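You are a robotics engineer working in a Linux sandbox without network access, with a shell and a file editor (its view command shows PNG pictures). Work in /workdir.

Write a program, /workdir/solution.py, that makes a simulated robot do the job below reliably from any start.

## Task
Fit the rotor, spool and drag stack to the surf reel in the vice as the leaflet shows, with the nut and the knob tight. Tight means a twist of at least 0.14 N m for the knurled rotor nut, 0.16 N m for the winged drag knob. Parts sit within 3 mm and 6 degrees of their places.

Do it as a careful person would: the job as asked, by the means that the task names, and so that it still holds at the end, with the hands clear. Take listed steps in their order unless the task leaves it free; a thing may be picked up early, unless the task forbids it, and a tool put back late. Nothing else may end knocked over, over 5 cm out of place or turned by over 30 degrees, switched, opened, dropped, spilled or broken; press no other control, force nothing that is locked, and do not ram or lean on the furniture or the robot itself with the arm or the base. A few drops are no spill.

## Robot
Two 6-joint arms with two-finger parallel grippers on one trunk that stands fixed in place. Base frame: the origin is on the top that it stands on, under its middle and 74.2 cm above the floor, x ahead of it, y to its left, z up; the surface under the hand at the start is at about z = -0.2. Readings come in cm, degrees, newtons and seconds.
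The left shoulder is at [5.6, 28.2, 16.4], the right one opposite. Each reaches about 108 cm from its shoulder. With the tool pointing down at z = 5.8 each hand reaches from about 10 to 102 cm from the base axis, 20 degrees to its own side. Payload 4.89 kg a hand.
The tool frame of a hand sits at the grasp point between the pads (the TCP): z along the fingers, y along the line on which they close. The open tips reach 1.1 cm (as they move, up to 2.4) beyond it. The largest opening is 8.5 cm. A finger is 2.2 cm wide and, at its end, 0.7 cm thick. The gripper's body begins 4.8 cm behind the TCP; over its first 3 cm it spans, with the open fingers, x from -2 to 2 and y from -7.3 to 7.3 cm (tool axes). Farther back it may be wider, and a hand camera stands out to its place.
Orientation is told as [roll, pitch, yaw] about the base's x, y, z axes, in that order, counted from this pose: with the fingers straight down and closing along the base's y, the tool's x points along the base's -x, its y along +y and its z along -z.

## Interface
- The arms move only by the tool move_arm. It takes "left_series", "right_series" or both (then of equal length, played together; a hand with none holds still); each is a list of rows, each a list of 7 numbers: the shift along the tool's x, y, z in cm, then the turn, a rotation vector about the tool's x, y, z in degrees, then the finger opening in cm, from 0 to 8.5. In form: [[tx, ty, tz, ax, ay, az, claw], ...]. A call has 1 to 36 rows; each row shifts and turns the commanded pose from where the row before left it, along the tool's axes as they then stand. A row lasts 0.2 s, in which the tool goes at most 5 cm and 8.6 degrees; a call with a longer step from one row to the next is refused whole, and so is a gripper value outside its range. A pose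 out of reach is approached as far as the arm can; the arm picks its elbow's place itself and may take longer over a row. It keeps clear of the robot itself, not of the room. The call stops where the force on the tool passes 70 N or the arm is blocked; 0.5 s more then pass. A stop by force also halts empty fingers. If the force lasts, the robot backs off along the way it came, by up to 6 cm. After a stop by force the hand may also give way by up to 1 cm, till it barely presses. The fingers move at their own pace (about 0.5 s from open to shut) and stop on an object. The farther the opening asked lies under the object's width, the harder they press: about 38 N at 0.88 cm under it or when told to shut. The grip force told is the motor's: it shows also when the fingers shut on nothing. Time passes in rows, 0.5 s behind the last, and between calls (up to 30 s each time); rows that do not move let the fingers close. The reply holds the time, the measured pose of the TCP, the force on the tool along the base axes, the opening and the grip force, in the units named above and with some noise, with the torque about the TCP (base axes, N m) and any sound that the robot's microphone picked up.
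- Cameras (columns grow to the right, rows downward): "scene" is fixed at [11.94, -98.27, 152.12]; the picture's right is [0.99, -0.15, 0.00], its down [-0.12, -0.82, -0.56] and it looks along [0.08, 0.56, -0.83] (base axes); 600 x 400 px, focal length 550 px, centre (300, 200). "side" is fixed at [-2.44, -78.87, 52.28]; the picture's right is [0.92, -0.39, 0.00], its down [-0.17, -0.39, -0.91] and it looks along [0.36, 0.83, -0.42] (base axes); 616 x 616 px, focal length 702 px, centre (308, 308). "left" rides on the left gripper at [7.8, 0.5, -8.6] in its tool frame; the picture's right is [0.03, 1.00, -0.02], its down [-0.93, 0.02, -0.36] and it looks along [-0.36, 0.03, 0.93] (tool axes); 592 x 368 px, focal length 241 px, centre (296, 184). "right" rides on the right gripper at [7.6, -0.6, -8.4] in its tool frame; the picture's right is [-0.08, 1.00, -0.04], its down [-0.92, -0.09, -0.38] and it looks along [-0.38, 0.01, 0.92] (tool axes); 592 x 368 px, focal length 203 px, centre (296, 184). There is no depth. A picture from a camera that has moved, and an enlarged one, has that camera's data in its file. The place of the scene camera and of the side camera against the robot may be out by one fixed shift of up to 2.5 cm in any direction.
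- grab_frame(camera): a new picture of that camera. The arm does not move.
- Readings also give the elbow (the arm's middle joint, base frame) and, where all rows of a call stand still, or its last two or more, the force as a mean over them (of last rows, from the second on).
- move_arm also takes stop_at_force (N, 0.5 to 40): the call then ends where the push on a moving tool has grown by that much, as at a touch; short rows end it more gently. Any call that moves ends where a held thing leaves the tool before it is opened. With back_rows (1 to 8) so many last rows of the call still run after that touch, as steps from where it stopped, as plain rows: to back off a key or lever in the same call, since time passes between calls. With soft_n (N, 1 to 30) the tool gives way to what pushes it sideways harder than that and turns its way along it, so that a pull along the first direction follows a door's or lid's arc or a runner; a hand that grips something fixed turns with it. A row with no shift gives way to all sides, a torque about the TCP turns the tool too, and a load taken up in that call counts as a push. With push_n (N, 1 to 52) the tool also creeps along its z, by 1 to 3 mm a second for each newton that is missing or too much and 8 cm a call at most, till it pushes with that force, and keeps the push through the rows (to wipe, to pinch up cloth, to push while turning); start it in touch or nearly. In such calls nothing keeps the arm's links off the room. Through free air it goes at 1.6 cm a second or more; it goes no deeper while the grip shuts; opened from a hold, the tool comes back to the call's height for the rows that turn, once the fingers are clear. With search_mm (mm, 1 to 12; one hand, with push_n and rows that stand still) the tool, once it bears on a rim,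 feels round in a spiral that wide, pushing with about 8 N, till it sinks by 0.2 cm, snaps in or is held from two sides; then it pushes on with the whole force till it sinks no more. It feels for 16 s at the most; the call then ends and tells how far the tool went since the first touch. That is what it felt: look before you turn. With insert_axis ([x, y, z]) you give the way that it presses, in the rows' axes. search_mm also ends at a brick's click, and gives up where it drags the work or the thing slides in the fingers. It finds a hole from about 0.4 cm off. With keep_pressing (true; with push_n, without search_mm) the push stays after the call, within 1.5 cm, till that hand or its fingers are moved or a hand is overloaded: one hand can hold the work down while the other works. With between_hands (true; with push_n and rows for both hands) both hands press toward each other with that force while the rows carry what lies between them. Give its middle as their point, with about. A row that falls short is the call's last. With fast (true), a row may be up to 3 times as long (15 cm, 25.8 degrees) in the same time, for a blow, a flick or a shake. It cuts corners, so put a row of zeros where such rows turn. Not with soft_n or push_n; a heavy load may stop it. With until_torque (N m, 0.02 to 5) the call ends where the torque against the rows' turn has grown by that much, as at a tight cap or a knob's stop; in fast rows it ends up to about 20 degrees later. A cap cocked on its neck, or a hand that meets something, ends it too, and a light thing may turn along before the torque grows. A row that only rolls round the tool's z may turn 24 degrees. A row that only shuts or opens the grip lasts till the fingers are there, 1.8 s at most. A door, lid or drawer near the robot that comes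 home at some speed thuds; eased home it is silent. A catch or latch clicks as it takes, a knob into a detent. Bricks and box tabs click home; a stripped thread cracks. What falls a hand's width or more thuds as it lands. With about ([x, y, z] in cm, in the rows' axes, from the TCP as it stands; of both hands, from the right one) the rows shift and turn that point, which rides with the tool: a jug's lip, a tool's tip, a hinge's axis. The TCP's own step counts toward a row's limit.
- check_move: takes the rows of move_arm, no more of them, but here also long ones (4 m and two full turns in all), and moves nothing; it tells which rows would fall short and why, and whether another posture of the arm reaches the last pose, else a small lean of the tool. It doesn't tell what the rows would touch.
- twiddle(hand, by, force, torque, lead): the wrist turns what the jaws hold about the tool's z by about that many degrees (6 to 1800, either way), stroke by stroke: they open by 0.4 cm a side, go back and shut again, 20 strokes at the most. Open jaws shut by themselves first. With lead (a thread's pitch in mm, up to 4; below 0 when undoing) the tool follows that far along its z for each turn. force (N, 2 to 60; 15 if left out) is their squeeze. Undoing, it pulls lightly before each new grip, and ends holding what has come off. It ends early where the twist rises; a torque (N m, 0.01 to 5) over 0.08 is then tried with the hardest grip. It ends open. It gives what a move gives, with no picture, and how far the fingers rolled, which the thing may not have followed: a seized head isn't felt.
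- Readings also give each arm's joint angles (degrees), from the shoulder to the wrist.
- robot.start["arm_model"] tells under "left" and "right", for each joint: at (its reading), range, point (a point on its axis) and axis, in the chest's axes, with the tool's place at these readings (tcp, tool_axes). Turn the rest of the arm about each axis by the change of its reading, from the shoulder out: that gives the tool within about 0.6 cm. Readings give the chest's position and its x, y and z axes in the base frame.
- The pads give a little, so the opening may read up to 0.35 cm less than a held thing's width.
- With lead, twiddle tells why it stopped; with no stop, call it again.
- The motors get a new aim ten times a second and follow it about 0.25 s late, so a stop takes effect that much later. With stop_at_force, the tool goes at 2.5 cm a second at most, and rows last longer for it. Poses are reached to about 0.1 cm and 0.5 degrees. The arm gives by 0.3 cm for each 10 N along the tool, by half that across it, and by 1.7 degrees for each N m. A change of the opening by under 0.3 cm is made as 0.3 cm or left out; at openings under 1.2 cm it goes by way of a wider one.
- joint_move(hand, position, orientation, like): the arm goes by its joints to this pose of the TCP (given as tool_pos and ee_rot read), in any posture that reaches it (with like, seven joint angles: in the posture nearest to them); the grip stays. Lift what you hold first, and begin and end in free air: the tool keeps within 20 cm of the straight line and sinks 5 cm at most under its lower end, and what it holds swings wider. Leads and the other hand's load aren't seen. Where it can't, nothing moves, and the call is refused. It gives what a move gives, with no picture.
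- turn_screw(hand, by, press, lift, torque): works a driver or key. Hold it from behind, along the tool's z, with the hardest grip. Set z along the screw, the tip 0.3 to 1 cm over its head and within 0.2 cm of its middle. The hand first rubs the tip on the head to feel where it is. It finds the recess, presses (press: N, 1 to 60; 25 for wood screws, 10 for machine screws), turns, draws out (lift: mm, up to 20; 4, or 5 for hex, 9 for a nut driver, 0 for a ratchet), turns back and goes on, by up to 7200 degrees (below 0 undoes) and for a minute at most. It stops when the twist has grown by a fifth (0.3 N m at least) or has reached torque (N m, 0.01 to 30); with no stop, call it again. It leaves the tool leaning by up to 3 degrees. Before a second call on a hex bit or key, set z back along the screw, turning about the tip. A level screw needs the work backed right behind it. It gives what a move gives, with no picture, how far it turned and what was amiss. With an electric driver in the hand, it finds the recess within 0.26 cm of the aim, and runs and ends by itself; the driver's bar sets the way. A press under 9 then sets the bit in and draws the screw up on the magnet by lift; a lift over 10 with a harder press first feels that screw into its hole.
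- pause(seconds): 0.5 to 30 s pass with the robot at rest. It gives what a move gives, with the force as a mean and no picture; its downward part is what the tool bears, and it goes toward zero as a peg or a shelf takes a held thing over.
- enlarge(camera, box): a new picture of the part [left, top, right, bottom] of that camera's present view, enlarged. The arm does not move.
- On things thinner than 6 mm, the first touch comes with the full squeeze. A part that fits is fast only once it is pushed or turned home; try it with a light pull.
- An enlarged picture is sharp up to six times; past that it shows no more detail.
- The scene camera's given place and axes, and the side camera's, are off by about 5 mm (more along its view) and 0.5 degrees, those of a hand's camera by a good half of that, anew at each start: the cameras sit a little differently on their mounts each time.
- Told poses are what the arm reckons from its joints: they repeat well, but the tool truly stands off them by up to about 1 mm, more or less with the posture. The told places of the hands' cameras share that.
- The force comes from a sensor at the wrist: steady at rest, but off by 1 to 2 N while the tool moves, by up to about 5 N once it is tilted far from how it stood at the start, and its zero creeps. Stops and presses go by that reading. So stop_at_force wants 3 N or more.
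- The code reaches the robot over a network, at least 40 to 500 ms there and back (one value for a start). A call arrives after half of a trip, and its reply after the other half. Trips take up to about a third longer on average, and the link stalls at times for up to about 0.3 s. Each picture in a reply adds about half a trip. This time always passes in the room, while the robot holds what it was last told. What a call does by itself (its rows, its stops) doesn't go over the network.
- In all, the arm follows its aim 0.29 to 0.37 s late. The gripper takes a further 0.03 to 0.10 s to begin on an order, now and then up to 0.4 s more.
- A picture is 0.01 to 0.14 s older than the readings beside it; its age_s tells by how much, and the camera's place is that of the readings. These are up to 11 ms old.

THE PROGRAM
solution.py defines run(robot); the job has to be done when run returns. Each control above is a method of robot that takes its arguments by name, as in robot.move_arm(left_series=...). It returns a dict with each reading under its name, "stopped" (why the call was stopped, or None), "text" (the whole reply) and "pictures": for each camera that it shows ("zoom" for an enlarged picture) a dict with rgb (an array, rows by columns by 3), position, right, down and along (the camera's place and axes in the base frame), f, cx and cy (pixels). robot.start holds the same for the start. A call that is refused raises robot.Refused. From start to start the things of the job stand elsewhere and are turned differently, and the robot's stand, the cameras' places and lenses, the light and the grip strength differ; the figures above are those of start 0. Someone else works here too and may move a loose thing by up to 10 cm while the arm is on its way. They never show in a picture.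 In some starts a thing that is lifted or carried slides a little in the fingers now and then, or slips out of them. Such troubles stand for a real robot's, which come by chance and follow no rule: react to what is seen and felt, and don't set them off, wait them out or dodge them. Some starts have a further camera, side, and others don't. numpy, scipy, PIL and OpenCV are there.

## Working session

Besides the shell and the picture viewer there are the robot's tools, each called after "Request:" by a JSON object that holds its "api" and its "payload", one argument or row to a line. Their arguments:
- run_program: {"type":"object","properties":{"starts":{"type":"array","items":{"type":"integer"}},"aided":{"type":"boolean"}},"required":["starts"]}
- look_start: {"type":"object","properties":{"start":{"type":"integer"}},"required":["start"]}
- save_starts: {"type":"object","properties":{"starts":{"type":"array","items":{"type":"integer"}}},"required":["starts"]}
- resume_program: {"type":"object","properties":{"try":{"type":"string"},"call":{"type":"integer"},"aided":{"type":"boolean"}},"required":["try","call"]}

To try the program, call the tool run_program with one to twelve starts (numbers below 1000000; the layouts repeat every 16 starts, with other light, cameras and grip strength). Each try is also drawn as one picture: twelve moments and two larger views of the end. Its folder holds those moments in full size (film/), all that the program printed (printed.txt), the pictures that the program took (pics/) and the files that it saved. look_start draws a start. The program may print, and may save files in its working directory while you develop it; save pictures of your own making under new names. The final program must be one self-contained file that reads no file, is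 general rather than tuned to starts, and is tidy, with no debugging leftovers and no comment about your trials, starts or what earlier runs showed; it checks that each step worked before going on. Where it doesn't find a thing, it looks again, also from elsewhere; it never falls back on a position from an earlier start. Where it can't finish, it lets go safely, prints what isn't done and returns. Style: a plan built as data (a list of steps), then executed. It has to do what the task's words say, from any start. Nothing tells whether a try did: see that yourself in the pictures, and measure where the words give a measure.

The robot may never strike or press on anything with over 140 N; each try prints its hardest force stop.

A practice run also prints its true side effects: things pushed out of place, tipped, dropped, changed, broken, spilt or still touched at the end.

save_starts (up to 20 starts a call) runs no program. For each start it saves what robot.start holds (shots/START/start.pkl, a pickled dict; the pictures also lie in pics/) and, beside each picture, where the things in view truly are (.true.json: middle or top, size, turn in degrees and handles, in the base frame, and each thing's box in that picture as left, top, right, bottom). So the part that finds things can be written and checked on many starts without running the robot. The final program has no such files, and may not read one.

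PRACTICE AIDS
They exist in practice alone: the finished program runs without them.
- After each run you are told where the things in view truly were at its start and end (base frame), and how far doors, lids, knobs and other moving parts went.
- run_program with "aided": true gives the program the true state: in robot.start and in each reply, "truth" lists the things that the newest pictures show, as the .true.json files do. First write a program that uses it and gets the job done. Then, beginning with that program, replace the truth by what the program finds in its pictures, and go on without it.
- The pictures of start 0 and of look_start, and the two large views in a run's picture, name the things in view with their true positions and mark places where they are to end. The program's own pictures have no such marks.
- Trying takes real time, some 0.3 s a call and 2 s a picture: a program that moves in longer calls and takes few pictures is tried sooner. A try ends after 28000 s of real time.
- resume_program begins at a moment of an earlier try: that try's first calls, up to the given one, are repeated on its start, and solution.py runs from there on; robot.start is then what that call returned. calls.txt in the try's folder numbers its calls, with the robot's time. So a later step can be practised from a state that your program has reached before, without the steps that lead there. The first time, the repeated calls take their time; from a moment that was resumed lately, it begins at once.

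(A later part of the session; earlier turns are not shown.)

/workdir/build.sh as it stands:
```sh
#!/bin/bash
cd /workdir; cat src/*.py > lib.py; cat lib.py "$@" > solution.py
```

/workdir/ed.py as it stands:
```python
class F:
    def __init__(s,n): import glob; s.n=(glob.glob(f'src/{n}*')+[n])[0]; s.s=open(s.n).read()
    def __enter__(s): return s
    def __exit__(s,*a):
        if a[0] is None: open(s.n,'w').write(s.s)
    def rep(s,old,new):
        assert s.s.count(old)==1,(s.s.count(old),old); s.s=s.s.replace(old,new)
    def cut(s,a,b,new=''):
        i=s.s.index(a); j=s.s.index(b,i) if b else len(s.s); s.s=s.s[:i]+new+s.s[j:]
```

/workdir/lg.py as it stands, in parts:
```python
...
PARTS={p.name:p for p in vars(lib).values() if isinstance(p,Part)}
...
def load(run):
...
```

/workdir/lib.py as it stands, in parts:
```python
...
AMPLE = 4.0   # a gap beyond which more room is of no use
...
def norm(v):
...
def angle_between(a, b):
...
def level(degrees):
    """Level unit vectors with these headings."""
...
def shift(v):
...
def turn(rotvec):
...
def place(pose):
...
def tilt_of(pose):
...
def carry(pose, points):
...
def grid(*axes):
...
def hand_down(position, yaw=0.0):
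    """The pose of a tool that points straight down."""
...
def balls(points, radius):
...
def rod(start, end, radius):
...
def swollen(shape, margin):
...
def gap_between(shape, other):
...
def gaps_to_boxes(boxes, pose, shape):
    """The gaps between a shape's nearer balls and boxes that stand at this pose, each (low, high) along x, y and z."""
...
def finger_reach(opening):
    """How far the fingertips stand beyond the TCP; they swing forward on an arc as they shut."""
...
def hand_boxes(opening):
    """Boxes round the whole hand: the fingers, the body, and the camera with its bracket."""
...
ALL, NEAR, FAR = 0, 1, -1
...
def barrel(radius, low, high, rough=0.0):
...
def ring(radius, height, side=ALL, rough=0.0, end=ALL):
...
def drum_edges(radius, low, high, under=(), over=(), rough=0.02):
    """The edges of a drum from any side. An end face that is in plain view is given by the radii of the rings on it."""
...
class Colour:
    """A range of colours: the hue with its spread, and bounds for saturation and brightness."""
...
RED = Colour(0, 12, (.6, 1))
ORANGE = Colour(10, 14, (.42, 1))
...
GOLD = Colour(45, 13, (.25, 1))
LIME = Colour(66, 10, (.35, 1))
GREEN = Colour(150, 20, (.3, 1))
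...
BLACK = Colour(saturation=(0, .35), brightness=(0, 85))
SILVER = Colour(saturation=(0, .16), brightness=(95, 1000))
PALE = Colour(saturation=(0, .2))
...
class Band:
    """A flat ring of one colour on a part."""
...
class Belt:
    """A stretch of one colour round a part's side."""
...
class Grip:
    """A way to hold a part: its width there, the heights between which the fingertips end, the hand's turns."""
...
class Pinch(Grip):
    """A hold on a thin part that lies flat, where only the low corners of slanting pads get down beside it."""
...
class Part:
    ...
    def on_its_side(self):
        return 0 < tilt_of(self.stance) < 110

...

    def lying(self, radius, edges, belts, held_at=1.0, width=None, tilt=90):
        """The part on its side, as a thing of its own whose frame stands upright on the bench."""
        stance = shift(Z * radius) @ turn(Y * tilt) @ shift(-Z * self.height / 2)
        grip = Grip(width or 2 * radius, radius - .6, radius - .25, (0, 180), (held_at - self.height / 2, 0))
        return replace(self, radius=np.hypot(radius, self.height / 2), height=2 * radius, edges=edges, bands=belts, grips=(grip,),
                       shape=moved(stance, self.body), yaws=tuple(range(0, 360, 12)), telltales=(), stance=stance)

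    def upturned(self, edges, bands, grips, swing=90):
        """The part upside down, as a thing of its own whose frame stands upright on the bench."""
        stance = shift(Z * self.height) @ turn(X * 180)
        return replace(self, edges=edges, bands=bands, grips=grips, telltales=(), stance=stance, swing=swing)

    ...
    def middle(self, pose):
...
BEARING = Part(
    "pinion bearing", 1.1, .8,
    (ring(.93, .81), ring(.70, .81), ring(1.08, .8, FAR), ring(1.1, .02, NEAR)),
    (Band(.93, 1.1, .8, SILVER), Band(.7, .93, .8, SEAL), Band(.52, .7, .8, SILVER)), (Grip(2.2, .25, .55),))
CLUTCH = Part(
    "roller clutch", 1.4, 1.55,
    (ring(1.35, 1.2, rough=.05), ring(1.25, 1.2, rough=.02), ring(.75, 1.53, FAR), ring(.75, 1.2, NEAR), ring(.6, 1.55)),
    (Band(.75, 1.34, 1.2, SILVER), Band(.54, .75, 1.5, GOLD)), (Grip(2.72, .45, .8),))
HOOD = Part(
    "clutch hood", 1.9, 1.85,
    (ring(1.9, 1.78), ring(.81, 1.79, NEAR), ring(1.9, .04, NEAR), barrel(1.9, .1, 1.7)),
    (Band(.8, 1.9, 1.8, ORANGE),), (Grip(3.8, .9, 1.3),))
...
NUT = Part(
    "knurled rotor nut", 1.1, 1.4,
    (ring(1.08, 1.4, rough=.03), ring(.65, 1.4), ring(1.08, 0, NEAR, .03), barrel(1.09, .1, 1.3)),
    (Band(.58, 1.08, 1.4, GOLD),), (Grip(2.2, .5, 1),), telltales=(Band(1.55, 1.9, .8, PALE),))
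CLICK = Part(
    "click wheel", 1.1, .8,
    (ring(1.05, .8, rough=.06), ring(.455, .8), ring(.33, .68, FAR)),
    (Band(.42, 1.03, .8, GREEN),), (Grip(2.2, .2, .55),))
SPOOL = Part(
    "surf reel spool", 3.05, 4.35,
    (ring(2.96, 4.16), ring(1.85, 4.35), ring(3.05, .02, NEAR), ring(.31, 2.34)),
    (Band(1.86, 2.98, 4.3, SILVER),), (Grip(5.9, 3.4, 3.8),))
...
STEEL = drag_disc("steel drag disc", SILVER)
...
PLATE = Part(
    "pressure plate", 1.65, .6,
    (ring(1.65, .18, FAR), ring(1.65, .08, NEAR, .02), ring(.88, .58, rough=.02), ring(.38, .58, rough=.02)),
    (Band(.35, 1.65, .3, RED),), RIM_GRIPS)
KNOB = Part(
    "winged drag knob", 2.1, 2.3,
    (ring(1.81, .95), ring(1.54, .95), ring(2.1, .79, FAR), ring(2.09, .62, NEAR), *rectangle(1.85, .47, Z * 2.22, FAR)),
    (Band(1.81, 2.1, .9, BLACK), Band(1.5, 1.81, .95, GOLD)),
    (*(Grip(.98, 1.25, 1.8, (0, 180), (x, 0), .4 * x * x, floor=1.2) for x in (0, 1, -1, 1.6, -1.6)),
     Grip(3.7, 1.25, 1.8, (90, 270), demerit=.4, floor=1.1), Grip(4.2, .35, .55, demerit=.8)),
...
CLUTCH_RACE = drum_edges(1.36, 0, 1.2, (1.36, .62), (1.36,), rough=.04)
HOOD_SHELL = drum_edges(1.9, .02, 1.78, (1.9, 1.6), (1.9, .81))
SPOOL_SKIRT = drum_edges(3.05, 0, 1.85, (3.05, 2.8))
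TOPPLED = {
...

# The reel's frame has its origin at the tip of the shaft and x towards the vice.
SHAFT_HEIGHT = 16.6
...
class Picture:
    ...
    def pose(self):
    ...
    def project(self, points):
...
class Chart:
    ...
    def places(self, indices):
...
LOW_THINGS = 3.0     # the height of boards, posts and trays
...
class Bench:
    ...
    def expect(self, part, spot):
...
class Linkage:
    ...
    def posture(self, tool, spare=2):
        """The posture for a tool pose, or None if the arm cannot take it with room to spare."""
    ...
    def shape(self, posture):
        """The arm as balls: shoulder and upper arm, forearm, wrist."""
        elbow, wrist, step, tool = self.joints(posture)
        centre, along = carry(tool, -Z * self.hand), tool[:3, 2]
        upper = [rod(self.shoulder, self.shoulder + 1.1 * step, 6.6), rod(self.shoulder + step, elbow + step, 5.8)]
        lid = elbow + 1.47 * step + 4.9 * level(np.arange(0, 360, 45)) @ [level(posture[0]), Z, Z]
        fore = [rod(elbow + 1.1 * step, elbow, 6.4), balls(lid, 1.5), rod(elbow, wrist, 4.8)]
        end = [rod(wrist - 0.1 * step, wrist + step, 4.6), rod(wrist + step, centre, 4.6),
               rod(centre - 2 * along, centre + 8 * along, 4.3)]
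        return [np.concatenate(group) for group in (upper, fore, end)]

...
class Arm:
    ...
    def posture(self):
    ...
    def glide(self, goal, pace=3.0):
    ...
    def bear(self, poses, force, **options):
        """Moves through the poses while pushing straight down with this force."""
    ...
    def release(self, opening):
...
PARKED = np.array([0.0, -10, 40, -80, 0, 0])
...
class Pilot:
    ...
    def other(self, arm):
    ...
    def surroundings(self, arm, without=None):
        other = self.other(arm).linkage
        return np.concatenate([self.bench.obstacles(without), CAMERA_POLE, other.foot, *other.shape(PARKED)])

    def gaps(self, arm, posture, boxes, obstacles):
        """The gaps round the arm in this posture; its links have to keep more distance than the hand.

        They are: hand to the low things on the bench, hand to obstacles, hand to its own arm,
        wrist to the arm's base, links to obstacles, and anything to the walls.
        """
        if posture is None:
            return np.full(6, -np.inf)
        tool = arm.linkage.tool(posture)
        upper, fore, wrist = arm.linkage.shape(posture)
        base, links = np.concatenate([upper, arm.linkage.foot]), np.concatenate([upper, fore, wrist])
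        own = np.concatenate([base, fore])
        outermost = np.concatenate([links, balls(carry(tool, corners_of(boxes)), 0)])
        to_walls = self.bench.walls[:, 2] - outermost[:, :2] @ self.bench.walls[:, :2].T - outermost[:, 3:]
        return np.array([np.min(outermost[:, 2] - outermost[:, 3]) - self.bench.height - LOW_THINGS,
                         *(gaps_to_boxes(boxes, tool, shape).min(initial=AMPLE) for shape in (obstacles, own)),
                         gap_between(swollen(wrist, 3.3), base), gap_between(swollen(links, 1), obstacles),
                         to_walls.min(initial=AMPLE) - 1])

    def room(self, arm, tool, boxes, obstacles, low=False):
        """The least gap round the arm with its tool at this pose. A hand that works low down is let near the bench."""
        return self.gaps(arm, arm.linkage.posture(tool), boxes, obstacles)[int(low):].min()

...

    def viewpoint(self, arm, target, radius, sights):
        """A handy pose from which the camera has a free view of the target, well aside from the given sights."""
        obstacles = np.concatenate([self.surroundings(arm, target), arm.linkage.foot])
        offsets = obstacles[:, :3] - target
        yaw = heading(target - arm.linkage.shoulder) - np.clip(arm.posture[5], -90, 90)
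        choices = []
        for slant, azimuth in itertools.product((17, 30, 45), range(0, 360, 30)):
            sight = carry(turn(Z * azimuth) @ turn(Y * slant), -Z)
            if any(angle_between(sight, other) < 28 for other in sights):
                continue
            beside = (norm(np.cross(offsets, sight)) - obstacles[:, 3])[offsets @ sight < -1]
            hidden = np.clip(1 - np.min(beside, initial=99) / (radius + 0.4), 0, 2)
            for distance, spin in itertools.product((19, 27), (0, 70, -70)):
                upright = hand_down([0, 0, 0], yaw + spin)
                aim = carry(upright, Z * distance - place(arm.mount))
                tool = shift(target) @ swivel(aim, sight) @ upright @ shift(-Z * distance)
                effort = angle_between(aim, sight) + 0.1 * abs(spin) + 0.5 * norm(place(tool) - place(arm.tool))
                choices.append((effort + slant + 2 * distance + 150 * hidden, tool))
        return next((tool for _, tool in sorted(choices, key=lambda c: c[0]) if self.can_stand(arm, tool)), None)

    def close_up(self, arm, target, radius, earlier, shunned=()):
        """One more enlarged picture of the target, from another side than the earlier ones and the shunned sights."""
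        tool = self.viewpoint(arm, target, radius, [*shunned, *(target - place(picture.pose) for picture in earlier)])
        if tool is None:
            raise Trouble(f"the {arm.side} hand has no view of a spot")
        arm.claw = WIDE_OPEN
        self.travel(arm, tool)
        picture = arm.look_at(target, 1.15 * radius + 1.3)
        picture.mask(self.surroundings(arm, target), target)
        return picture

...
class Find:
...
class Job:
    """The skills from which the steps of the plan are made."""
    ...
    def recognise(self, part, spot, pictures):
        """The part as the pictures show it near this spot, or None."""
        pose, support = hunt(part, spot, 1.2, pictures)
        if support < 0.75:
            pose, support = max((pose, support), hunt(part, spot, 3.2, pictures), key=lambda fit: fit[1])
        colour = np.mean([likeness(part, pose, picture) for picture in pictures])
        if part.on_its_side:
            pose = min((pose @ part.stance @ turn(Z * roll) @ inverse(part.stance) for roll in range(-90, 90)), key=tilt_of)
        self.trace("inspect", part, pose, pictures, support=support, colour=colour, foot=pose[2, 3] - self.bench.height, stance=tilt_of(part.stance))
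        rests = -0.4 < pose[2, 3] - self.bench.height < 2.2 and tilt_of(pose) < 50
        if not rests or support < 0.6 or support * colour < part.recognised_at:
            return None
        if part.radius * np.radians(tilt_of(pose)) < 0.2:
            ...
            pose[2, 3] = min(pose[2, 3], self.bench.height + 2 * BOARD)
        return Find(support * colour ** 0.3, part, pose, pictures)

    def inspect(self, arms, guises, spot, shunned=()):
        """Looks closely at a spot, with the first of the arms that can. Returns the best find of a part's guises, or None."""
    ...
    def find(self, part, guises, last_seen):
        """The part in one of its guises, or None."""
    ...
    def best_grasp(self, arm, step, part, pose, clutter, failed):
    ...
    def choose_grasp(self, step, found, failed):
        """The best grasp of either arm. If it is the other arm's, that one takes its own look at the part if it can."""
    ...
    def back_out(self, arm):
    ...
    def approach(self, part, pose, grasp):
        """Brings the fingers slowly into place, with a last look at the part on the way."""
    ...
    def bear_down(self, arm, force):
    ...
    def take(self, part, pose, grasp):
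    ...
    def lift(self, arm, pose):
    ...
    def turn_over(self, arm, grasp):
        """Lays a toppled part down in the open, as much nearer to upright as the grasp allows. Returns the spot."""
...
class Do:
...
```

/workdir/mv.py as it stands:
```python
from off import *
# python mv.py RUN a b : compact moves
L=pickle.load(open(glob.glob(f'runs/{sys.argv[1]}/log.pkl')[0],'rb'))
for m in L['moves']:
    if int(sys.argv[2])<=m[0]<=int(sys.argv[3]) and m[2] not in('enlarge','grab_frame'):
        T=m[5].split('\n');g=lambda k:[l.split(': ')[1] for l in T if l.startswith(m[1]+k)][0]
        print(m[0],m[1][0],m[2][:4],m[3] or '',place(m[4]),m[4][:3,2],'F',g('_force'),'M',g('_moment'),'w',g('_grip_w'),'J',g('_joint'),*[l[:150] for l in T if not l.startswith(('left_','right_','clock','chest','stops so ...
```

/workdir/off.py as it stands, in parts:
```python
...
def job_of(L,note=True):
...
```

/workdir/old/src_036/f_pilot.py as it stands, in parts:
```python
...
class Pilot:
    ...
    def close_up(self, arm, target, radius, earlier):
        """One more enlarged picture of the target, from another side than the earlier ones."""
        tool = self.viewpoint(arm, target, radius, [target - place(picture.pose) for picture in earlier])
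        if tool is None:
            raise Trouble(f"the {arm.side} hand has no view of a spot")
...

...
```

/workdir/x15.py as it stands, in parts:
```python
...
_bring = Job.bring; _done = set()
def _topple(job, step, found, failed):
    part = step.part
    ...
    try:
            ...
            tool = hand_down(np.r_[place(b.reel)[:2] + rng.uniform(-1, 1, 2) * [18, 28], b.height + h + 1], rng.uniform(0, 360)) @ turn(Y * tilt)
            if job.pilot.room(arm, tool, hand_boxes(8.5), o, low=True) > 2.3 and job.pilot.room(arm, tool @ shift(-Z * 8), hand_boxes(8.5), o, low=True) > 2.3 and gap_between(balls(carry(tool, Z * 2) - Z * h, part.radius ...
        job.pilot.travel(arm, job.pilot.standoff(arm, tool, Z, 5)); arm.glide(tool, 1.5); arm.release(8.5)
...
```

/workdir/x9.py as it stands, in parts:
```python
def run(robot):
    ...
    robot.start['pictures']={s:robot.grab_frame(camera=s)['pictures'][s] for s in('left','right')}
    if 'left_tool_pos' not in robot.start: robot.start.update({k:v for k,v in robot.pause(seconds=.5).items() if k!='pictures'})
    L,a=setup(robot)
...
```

View /workdir/m.png

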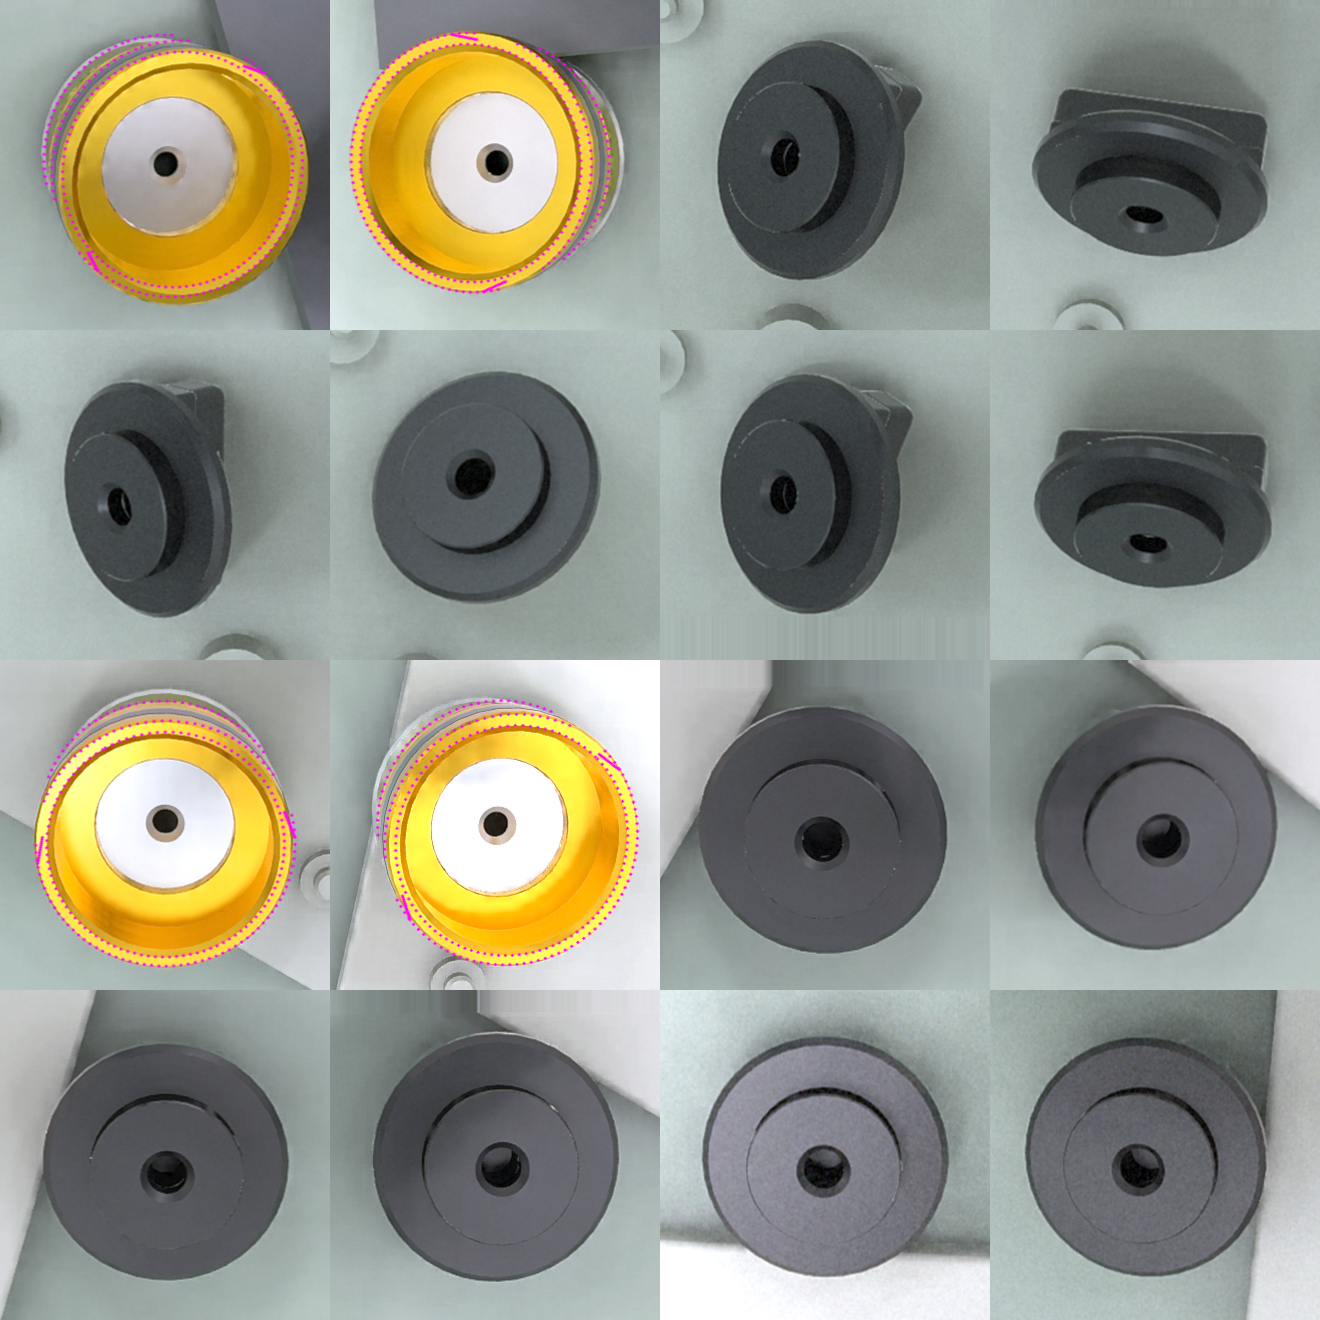

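```bash
cd /workdir && python - <<'E'
from ed import F
with F('b2') as f:
    f.cut("    def lying(self","    def upturned(",'''    def lying(self, middle, edges, bands, holds, width=None, tilt=90, swing=90):
        """The part on its side, with its middle at this height, as a thing of its own whose frame stands upright."""
        stance = shift(Z * middle) @ turn(Y * tilt) @ shift(-Z * self.height / 2)
        grips = tuple(Grip(width or 2 * middle, z - .6, z - .25, (0, 180), (x, 0), demerit=.3 * rank)
                      for rank, (x, _, z) in enumerate(carry(stance, np.outer(holds, Z))))
        return replace(self, radius=np.hypot(self.radius, self.height / 2), height=2 * middle, edges=edges, bands=bands,
                       grips=grips, shape=None, yaws=tuple(range(0, 360, 12)), telltales=(), stance=stance, swing=swing)

''')
    f.rep("0 < tilt_of(self.stance) < 110","0 < tilt_of(self.stance) < 170")
    f.cut("SPOOL_SKIRT = ","# The reel's frame",'''SPOOL_SIDE = (*drum_edges(3.05, 0, 1.85, (3.05, 2.75)), *drum_edges(2.96, 4.03, 4.16, (), (2.96, 1.85)),
              barrel(2.62, 2.3, 3.8, .03))
SPOOL_UNDERSIDE = ring(3.05, .02, FAR), ring(2.72, .05, NEAR, .03), ring(1.8, 2.1, rough=.03), ring(.31, 2.34)
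KNOB_UNDERSIDE = (ring(2.09, .62, FAR), ring(2.1, .79, NEAR), ring(1.27, 0, NEAR, .02), ring(1.27, .5, NEAR, .02),
                  ring(.3, .13, FAR, .02))
TOPPLED = {
    BEARING: [BEARING.lying(1.1, drum_edges(1.1, 0, .8, *[(1.1, .93, .7)] * 2), (Belt(1.1, 0, .8, SILVER),), [.4])],
    CLUTCH: [CLUTCH.lying(1.38, CLUTCH_RACE + drum_edges(.75, 1.2, 1.55, (), (.75, .6))[1:], (Belt(1.36, 0, 1.2, SILVER),), [.6]),
             CLUTCH.upturned(CLUTCH_RACE, (Band(.75, 1.34, 0, SILVER), Band(.54, .75, 0, SILVER)), Grip(2.72, .7, 1.1))],
    HOOD: [HOOD.lying(1.9, HOOD_SHELL, (Belt(1.9, 0, 1.7, ORANGE),), [1]),
           HOOD.upturned(HOOD_SHELL, (Band(1.2, 1.9, 0, ORANGE),), Grip(3.8, .9, 1.3))],
    NUT: [NUT.lying(1.1, drum_edges(1.08, 0, 1.4, *[(1.08, .65)] * 2, .03), (Belt(1.08, 0, 1.4, GOLD),), [.7, 1])],
    CLICK: [CLICK.lying(1.1, drum_edges(1.05, 0, .8, *[(1.05, .455)] * 2, .05), (Belt(1.05, 0, .8, GREEN),), [.4, .9])],
    SPOOL: [SPOOL.lying(3, SPOOL_SIDE, (Belt(2.62, 2.3, 3.9, LIME),), [3.7], width=5.9, tilt=92),
            SPOOL.upturned(SPOOL_UNDERSIDE, (Band(2.7, 3.05, 0, GOLD),), Grip(6.1, 3.2, 3.7))],
    PLATE: [PLATE.upturned(drum_edges(1.65, 0, .18, (1.65, .38)), (Band(.4, 1.65, 0, RED),), Grip(3.28, .25, .4, ahead=.9), 104)],
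    KNOB: [KNOB.lying(1.26, KNOB_UNDERSIDE, (Band(.5, 2, .3, DARK),), [.7], width=4.2, tilt=137, swing=104),
           KNOB.upturned(KNOB_UNDERSIDE, (Band(.5, 2, .3, DARK),), Grip(4.2, 1, 1.3), 105)],
}

''')
    f.rep("SILVER = ","DARK = Colour(saturation=(0, .35), brightness=(0, 110))\nSILVER = ")
    f.rep("def upturned(self, edges, bands, grips, swing=90):","def upturned(self, edges, bands, grip, swing=90):")
    f.rep("grips=grips, telltales=(), stance=stance, swing=swing)","grips=(grip,), yaws=(0,), telltales=(), stance=stance, swing=swing)")
with F('e') as f:
    f.cut("        upper = [rod(self.shoulder,","        end = [rod",'''        lid = 1.47 * step + 4.9 * level(np.arange(0, 360, 45)) @ [level(posture[0]), Z, Z]
        upper = [rod(self.shoulder, self.shoulder + 1.1 * step, 6.6), rod(self.shoulder + step, elbow + step, 5.8)]
        fore = [rod(elbow + 1.1 * step, elbow, 6.4), balls(elbow + lid, 1.5), rod(elbow, wrist, 4.8)]
''')
with F('f') as f:
    f.rep("other.foot, *other.shape(PARKED)])","other.foot,\n                               swollen(np.concatenate(other.shape(PARKED)), 1.5)])")
    f.cut("        return np.array([np.min(outermost[:, 2]","    def room(",'''        heights = outermost[:, 2] - outermost[:, 3] - self.bench.height - LOW_THINGS
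        return np.array([heights.min(), *(gaps_to_boxes(boxes, tool, shape).min(initial=AMPLE) for shape in (obstacles, own)),
                         gap_between(swollen(wrist, 3.3), base),
                         min(gap_between(swollen(links, 1), obstacles), heights[:len(links)].min()),
                         to_walls.min(initial=AMPLE) - 1])

''')
    f.rep('''def viewpoint(self, arm, target, radius, sights):
        """A handy pose from which the camera has a free view of the target, well aside from the given sights."""''','''def viewpoint(self, arm, target, radius, sights, shunned):
        """A handy pose with a free view of the target, well aside from these sights and if possible from the shunned ones."""''')
    f.rep('''(radius + 0.4), 0, 2)
''','''(radius + 0.4), 0, 2)
            hidden += 0.5 * any(angle_between(sight, other) < 28 for other in shunned)
''')
    f.rep('''from another side than the earlier ones and the shunned sights."""
        tool = self.viewpoint(arm, target, radius, [*shunned, *(target - place(picture.pose) for picture in earlier)])''','''from another side than the earlier ones."""
        tool = self.viewpoint(arm, target, radius, [target - place(picture.pose) for picture in earlier], shunned)''')
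with F('g') as f:
    f.rep('''        if not rests or support < 0.6 or support''','''        if not rests or support < 0.6 + 0.08 * part.toppled or support''')
    f.rep("Find(support * colour ** 0.3, part","Find(support * colour ** 0.3 - 0.12 * part.toppled, part")
E
./build.sh x_trace.py; cat > t44.py <<'E'
# all guises on logged inspections that have truth near: python t44.py RUNS
from off import *
def tr(self,tag,part,pose,pics,**v): OUT.append(f"{v['stance']:.0f}:s{v['support']:.2f}c{v['colour']:.2f}f{v['foot']:.1f}t{tilt_of(pose):.0f}")
Job.trace=tr
for r in sys.argv[2:]:
    L=load(r);j=job_of(L,False);seen=set();n={}
    for i,e in enumerate(L['log']):
        if e['tag']=='inspect' and e['truth'] and any(w in e['part'] for w in sys.argv[1].split(',')) and e['values'].get('stance',0)==0:
            t=e['truth'][0];c=np.array(t['centre']);P=e['pictures'];part=PARTS[e['part']]
            key=(e['part'],t['tilt']//20);n[key]=n.get(key,0)
            if n[key]<3 and all(norm(p.project(c)-p.size/2)<110 for p in P):
                n[key]+=1;OUT=[];F=[j.recognise(g,np.r_[c[:2]+[.4,.3],L['height']+.8],P) for g in [part]+TOPPLED[part]]
                f=max(filter(None,F),key=lambda f:f.merit,default=None)
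                print(r[-3:],i,part.name[-5:],'true',t['tilt'],*OUT,'->',f and (round(tilt_of(f.pose@f.part.stance)),(part.middle(f.pose@f.part.stance)-c).round(1).tolist()))
E
(python t44.py spool,plate,knob,hood 037_start140 > /tmp/a.txt 2>&1 &); python t44.py spool,plate,knob,hood 037_start131; sleep 45; cat /tmp/a.txt; python - <<'E'
from off import *
L=load('037_start128');j=job_of(L,False);a=j.pilot.arms[1]
t=[m[4] for m in L['moves'] if m[0]==80][0]
print(j.pilot.gaps(a,a.linkage.posture(t),hand_boxes(3.2),j.pilot.surroundings(a)),j.pilot.arms[0].linkage.shoulder,t[:3,0])
E
```

```text
131 35  hood true 0 0:s0.92c1.00f0.1t0 90:s0.44c0.94f-1.0t27 180:s0.62c1.00f0.0t0 -> (0, [-0.1, -0.0, 0.1])
131 40  hood true 90 0:s0.29c0.84f0.8t28 90:s0.81c0.99f1.2t66 180:s0.36c0.71f1.1t32 -> None
131 43  hood true 90 0:s0.49c0.97f0.9t22 90:s0.91c0.99f0.0t1 180:s0.47c0.97f1.1t27 -> (90, [0.0, -0.1, -0.1])
131 111 spool true 0 0:s0.90c1.00f0.0t0 92:s0.41c0.01f-0.7t22 180:s0.50c0.17f0.3t7 -> (0, [0.0, -0.0, -0.1])
131 116 spool true 92 0:s0.41c0.16f1.4t33 92:s0.75c0.99f0.2t0 180:s0.47c0.33f0.5t11 -> (92, [0.0, -0.1, 0.1])
131 119 spool true 92 0:s0.34c0.28f1.3t26 92:s0.74c0.98f0.1t1 180:s0.49c0.42f0.5t18 -> (92, [0.0, -0.1, 0.0])
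131 128 spool true 92 0:s0.49c0.15f-0.4t29 92:s0.80c0.99f0.1t0 180:s0.65c0.39f0.2t28 -> (92, [-0.1, -0.1, 0.0])
131 149 spool true 180 0:s0.51c0.06f0.1t6 92:s0.38c0.01f0.9t26 180:s0.79c1.00f0.1t2 -> (180, [-0.1, -0.0, -0.0])
131 152 spool true 180 0:s0.52c0.04f0.4t2 92:s0.37c0.01f2.2t49 180:s0.80c1.00f0.2t2 -> (180, [-0.1, -0.1, 0.1])
131 209 plate true 0 0:s1.00c0.99f1.6t0 180:s0.89c0.99f1.2t0 -> (0, [-0.1, -0.1, -0.1])
131 213 plate true 0 0:s1.00c0.99f0.8t0 180:s0.88c0.99f0.4t1 -> (0, [-0.0, -0.0, -0.0])
131 217 plate true 0 0:s1.00c0.99f0.8t1 180:s0.91c0.99f0.4t0 -> (0, [-0.1, 0.0, -0.0])
131 231  knob true 0 0:s0.85c0.73f0.0t0 137:s0.70c0.76f-0.6t33 180:s0.70c0.70f-0.8t1 -> (0, [-0.0, -0.1, 0.0])
131 236  knob true 137 0:s0.44c0.00f1.8t33 137:s0.84c1.00f0.7t1 180:s0.85c0.99f1.1t42 -> (138, [-0.0, -0.0, -0.1])
131 238  knob true 137 0:s0.39c0.00f0.5t32 137:s0.89c1.00f0.8t1 180:s0.88c1.00f1.2t42 -> (137, [-0.0, -0.0, -0.0])
131 241  knob true 137 0:s0.44c0.00f2.1t38 137:s0.84c1.00f0.8t1 180:s0.84c1.00f1.2t42 -> (137, [-0.0, -0.0, -0.1])
140 36  hood true 0 0:s0.94c1.00f0.9t0 90:s0.39c0.94f0.9t36 180:s0.63c1.00f0.8t0 -> (0, [-0.0, 0.1, 0.1])
140 40  hood true 164 0:s0.83c0.93f0.5t16 90:s0.54c0.89f0.3t42 180:s0.95c0.97f0.4t16 -> (164, [-0.0, -0.0, 0.0])
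140 43  hood true 164 0:s0.87c0.89f0.4t16 90:s0.56c0.95f-0.5t25 180:s0.99c0.93f0.4t16 -> (164, [-0.1, -0.0, -0.0])
140 50  hood true 90 0:s0.40c0.82f0.5t12 90:s0.90c0.99f-0.1t1 180:s0.50c0.70f0.6t14 -> (90, [-0.0, -0.0, -0.0])
140 53  hood true 90 0:s0.47c1.00f0.6t14 90:s0.97c0.99f-0.1t1 180:s0.55c0.96f0.4t29 -> (90, [-0.0, -0.0, 0.0])
140 142 spool true 0 0:s0.92c1.00f0.8t0 92:s0.50c0.03f2.4t83 180:s0.46c0.19f1.2t14 -> (0, [0.0, -0.1, 0.1])
140 150 spool true 180 0:s0.51c0.06f0.4t7 92:s0.35c0.01f2.7t66 180:s0.77c1.00f0.7t1 -> (180, [0.1, -0.0, -0.0])
140 153 spool true 180 0:s0.53c0.03f1.1t5 92:s0.43c0.01f0.6t15 180:s0.78c1.00f0.7t1 -> (180, [0.0, -0.1, 0.0])
140 163 spool true 92 0:s0.46c0.28f-0.4t21 92:s0.80c0.99f-0.2t1 180:s0.69c0.44f-0.5t33 -> (92, [0.0, -0.0, -0.2])
140 166 spool true 92 0:s0.42c0.12f0.4t19 92:s0.76c0.99f-0.2t0 180:s0.50c0.42f-0.6t19 -> (92, [0.0, -0.0, -0.2])
140 215 plate true 0 0:s0.99c0.99f1.6t0 180:s0.89c0.99f1.2t1 -> (0, [-0.1, -0.0, 0.1])
140 219 plate true 168 0:s0.61c0.99f0.5t11 180:s0.95c0.99f0.1t11 -> (169, [0.0, -0.0, -0.0])
140 221 plate true 168 0:s0.58c0.99f0.5t11 180:s0.97c0.99f0.1t10 -> (170, [0.0, -0.0, -0.0])
140 227 plate true 0 0:s1.00c0.99f-0.1t1 180:s0.90c0.99f-0.5t2 -> (0, [-0.1, -0.0, 0.0])
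140 231 plate true 0 0:s1.00c0.99f-0.1t1 180:s0.89c0.99f-0.5t0 -> (0, [0.0, -0.0, 0.0])
140 242  knob true 0 0:s0.82c0.84f-0.1t0 137:s0.60c0.96f1.1t28 180:s0.72c0.73f-0.9t2 -> (0, [-0.0, -0.0, -0.0])
140 250  knob true 180 0:s0.41c0.00f0.9t10 137:s0.85c1.00f0.2t42 180:s0.85c1.00f-0.0t1 -> (179, [0.0, 0.0, 0.1])
140 255  knob true 180 0:s0.42c0.01f1.0t13 137:s0.86c1.00f0.2t42 180:s0.87c1.00f0.0t2 -> (180, [0.0, 0.0, 0.1])
140 260  knob true 180 0:s0.38c0.00f1.0t12 137:s0.87c0.98f0.2t42 180:s0.87c0.98f0.0t1 -> (180, [-0.0, 0.1, 0.1])
[ 2.34 -0.03  4.    4.    4.    3.  ] [ 6.01 42.   16.4 ] [-0.63 -0.59  0.5 ]
```

```bash
cd /workdir && python - <<'E'
from ed import F
with F('g') as f:
    f.rep(" - 0.12 * part.toppled, part"," - tilt_of(pose) / 500, part")
    f.rep("for roll in range(-90, 90))","for roll in range(360))")
E
python mv.py 037_start131 786 792 | cut -c1-250;python mv.py 037_start131 822 829 | cut -c1-200; python mv.py 037_start140 851 855 | cut -c1-200; python mv.py 037_start140 872 877 | cut -c1-200; for s in 131 140; do python pr.py 037_start$s "TOPPLED pressure" "TOPPLED winged" | tr '|' '\n' | grep -E "grasp|held|slid|down|search|seated"; done
```

```text
786 l move  [29.94 14.52  3.77] [-0.47  0.17 -0.86] F [0.6, -0.8, 0.7] M [0.12, 0.04, -0.02] w 4.28 J [25.5, 13.0, 0.0, 122.8, 105.7, 87.4, 4.6]
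787 l move  [29.93 14.41  3.8 ] [-0.47  0.17 -0.87] F [0.7, -0.9, 1.0] M [0.11, 0.01, -0.03] w 4.28 J [25.6, 12.8, 0.0, 123.0, 106.2, 87.3, 5.2]
789 l move {'stop_at_force': 4.5} [29.42 14.73  2.56] [-0.47  0.17 -0.87] F [0.8, -1.1, 1.6] M [0.13, 0.0, -0.01] w 4.24 J [25.4, 13.7, 0.0, 124.4, 108.2, 87.2, 4.4]
790 l move {'stop_at_force': 4.5} [29.41 14.72  2.35] [-0.47  0.17 -0.87] F [0.5, -0.8, 1.9] M [0.14, 0.04, -0.01] w 4.28 J [25.5, 14.0, 0.0, 124.5, 108.6, 87.2, 4.5] stopped in row 5 (left hand): the force on the tool changed by as much as was asked
791 l move {'push_n': 6, 'insert_axis': [-0.49999999999999983, 0.003022992801339844, 0.8660201276613166]} [29.41 14.71  2.34] [-0.47  0.17 -0.87] F [-0.2, -0.8, 5.1] M [0.21, 0.01, 0.01] w 4.28 J [25.5, 14.0, 0.0, 124.5, 108.6, 87.3, 4.6]
792 l move {'push_n': 6, 'insert_axis': [-0.5015107371594573, 0.0015099733151174854, 0.8651501028690718]} [29.49 14.67  2.52] [-0.47  0.17 -0.87] F [1.7, -1.4, 5.1] M [0.09, -0.03, -0.03] w 3.13 J [25.5, 13.7, 0.0, 124.4, 108.5, 87.3, 4.7] stopped in
823 l move {'stop_at_force': 4.5} [29.3  14.83  2.51] [-0.49 -0.1  -0.87] F [1.1, -0.7, 0.5] M [0.14, 0.11, -0.03] w 4.24 J [17.0, 9.6, 0.0, 131.0, 113.7, 76.2, 25.9]
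824 l move {'stop_at_force': 4.5} [29.34 14.81  2.34] [-0.49 -0.1  -0.87] F [0.7, -0.4, 1.5] M [0.08, 0.06, -0.02] w 4.28 J [17.0, 9.9, 0.0, 131.1, 114.0, 76.1, 25.9] stopped in row 5 (left hand): the
825 l move {'push_n': 6, 'insert_axis': [-0.5015107371594574, -0.004529901546804237, 0.8651395612880928]} [29.34 14.8   2.33] [-0.49 -0.1  -0.87] F [-0.6, 0.2, 7.8] M [-0.01, 0.13, -0.04] w 4.28 J [16
826 l move {'push_n': 6, 'insert_axis': [-0.5015107371594574, -0.003019942030594455, 0.8651461497711871]} [29.41 14.75  2.45] [-0.49 -0.11 -0.87] F [2.2, -0.3, 4.0] M [0.12, 0.08, -0.03] w 3.23 J [16.
827 l move  [29.3  14.78  2.68] [-0.49 -0.1  -0.87] F [0.9, -0.8, 0.1] M [0.15, 0.11, -0.08] w 3.23 J [16.9, 9.3, 0.0, 131.0, 113.5, 76.0, 26.0]
828 l move  [32.96 15.54  9.21] [-0.49 -0.1  -0.87] F [0.8, -0.6, -0.2] M [0.12, 0.11, -0.06] w 3.23 J [14.6, 5.0, 0.0, 122.8, 100.4, 77.0, 23.9]
829 l move  [32.19 -1.13 21.19] [-0.48 -0.13 -0.87] F [1.3, -0.8, 0.6] M [0.18, 0.14, -0.05] w 3.23 J [32.4, 9.2, 0.0, 99.5, 87.8, 68.2, 44.5]
852 r move {'stop_at_force': 4.5} [17.34 -7.27  2.47] [-0.3   0.41 -0.86] F [1.1, -3.0, 1.3] M [0.32, 0.04, -0.1] w 4.32 J [27.6, -0.4, 0.0, 152.7, 147.6, 60.0, 80.9]
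853 r move {'stop_at_force': 4.5} [17.38 -7.25  2.19] [-0.29  0.41 -0.86] F [1.1, -3.5, 1.6] M [0.34, 0.03, -0.13] w 4.32 J [27.6, 0.4, 0.0, 152.9, 148.6, 60.0, 80.9] stopped in row 5 (right hand): th
854 r move {'push_n': 6, 'insert_axis': [-0.5060337641211637, 0.0015053695728424465, 0.8625123555241487]} [17.36 -7.25  2.18] [-0.29  0.41 -0.86] F [0.0, -4.1, 5.3] M [0.37, 0.03, -0.15] w 4.35 J [27.
855 r move {'push_n': 6, 'insert_axis': [-0.5060337641211639, -0.0, 0.8625136692072576]} [17.43 -7.29  2.5 ] [-0.29  0.41 -0.86] F [0.8, -3.4, 1.1] M [0.36, 0.03, -0.13] w 3.09 J [27.4, -0.5, 0.0, 152
873 r move {'stop_at_force': 4.5} [16.75 -6.96  2.49] [ 0.44  0.25 -0.87] F [1.0, 0.3, -0.8] M [0.02, 0.11, 0.05] w 4.32 J [62.2, 13.8, 0.0, 156.4, 196.1, 105.8, -151.2]
874 r move {'stop_at_force': 4.5} [16.73 -6.94  2.18] [ 0.44  0.25 -0.87] F [1.0, -0.4, -0.1] M [0.12, 0.11, 0.09] w 4.32 J [62.2, 14.8, 0.0, 156.5, 197.3, 105.7, -151.2] stopped in row 6 (right hand)
875 r move {'push_n': 6, 'insert_axis': [-0.5015107371594574, -0.0015099733151175548, 0.8651501028690716]} [16.72 -6.94  2.17] [ 0.44  0.25 -0.86] F [1.3, -1.4, 5.5] M [0.16, 0.14, 0.13] w 4.35 J [62.
876 r move {'push_n': 6, 'insert_axis': [-0.5030199466302352, -0.0015084433277809256, 0.8642734855882381]} [16.71 -6.94  2.3 ] [ 0.44  0.25 -0.87] F [2.3, -0.1, 4.1] M [0.19, 0.14, 0.07] w 3.23 J [62.
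877 r move  [16.73 -6.91  2.5 ] [ 0.44  0.25 -0.87] F [1.1, 0.1, -1.5] M [0.07, 0.07, 0.05] w 3.23 J [62.2, 13.6, 0.0, 156.4, 195.9, 105.6, -151.4]
215:grasp@782 cost=2.74 side=left tilt=30.0 swing=None kind=Pinch 
STOP 792 stopped in row 3 (left hand): the held thing left the tool; the comman [29.49 14.67 2.52]
219:grasp@799 cost=2.74 side=left tilt=30.0 swing=None kind=Pinch 
STOP 809 stopped in row 3 (left hand): the held thing left the tool; the comman [28.56 14.85 2.65]
223:grasp@816 cost=2.75 side=left tilt=30.0 swing=None kind=Pinch 
226:held@831 s0.86 c0.99 d=[ 0.02 -0.04 0. ] r=[1.17 0.52 0.94] 
227:down@835 hit=True foot=-0.19 F=[ 0.3 -0.5 0.7]
STOP 836 stopped in row 2 (left hand): it sank and bears again, or is held from [32.2 -1.21 17.44] 
228:searched@836 foot=-0.8 F=[ 0.9 -0.5 2.3] text=stopped in row 2 (left hand): it sank and bears again, or is held from two sides; the commanded pose is now the measured one 
232:grasp@852 cost=0.4 side=left tilt=40.0 swing=None kind=Grip 
223:grasp@820 cost=3.08 side=right tilt=40.0 swing=104 kind=Grip 
229:grasp@845 cost=2.77 side=right tilt=30.0 swing=None kind=Pinch 
STOP 855 stopped in row 3 (right hand): the held thing left the tool; the comma [17.43 -7.29 2.5 ]
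235:grasp@866 cost=2.8 side=right tilt=30.0 swing=None kind=Pinch 
238:held@882 s0.97 c0.99 d=[ 0.01 -0.05 0.04] r=[-0.1 1.57 0.99] 
239:down@886 hit=False foot=-0.8 F=[ 1.1 -3.4 0.6] 
240:down@887 foot=-0.82 F=[ 0.8 -3.7 1.2] 
243:grasp@897 cost=0.13 side=right tilt=40.0 swing=None kind=Grip 
```

```bash
cd /workdir; python - <<'E'
import pickle
print([pickle.load(open(f'runs/037_start{s}/log.pkl','rb'))['start']['left_tool_pos'] for s in(131,140)])
E
cat > x16.py <<'E'
# experiment: pinch variants on flat parts
def _pinches(job):
    b = job.bench
    for part in (PLATE, STEEL):
        step = [s for s in PLAN0 if isinstance(s, Fit) and s.part is part][0]
        found = job.find(part, [part], place(b.reel)); grasp, pose = job.choose_grasp(step, found, [])
        job.approach(part, pose, grasp); job.take(part, pose, grasp); job.lift(grasp.arm, pose)
        grasp.swing = 0; arm = grasp.arm
        spot = job.turn_over(arm, grasp)
        for push, ahead, tilt in itertools.product((6, 12), (1.0, .7), (20, 30, 42)):
            found = job.inspect([arm], [part], spot)
            if not found: print("gone"); break
            pose = found.pose; spot = place(pose)
            Pinch.tool = lambda s, yaw, t, floor: hand_down(Z * s.low, yaw) @ turn(Y * tilt) @ shift([ahead, 0, -finger_reach(s.width)]) @ np.eye(4) if t == 30 else None
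            grasp = job.best_grasp(arm, step, part, shift(Z * (1 - ahead) * .6) @ pose, balls([], 0), [])
            try:
                job.approach(part, shift(Z * (1 - ahead) * .6) @ pose, grasp)
                job.bear_down(arm, push); z0 = arm.tool[2, 3]
                arm.claw = 3.0; arm.bear([arm.tool] * 3, push); z1 = arm.tool[2, 3]; F = arm.force
                low = arm.tool
                arm.glide(shift(Z * .4) @ low, .4); arm.glide(shift(Z * 6) @ low, 2); w = arm.opening
                arm.glide(shift(Z * .3) @ low, 2); arm.release(4.3)
                print("PINCH", part.name[:5], push, ahead, tilt, "ok" if w > 3.15 else "FAIL", w, round(z1 - z0, 2), F)
            except Trouble as e:
                print("PINCH", part.name[:5], push, ahead, tilt, "FAIL", e)
            job.back_out(arm)
        b.expect(part, spot); b.bare &= norm(b.chart.places(grid(*map(np.arange, b.chart.shape))) - spot[:2]) > 2
PLAN0 = PLAN; _run0 = run
def run(robot):
    global PLAN, refine
    if any(norm(np.subtract(robot.start["left_tool_pos"], p)) < .15 for p in PINCH_STARTS):
        PLAN = PLAN[:3] + [Do("exp", _pinches)]
        _i0 = Job.__init__
        Job.__init__ = lambda self, robot, parts: _i0(self, robot, [s.part for s in PLAN0 if isinstance(s, Fit)])
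        _ap = Job.approach; _rf = refine
        def ap(*a):
            global refine
            refine = lambda part, pose, *a: (pose, 1.0)
            try: _ap(*a)
            finally: refine = _rf
        Job.approach = ap
    _run0(robot)
E
python - <<'E'
import pickle
open('x16.py','a').write('PINCH_STARTS = '+str([list(map(float,pickle.load(open(f'runs/037_start{s}/log.pkl','rb'))['start']['left_tool_pos'])) for s in(131,140)])+'\n')
E
sed -i 's/def _topple(job, step, found, failed):/def _topple(job, step, found, failed):/; s/, low=True) > 2.3 and job/, low=True) > 2.3 and job/' x15.py
./build.sh x15.py x16.py x_trace.py && python -c "import solution"
```

```text
[[50.61, 24.19, 34.96], [48.41, 28.2, 41.63]]
```

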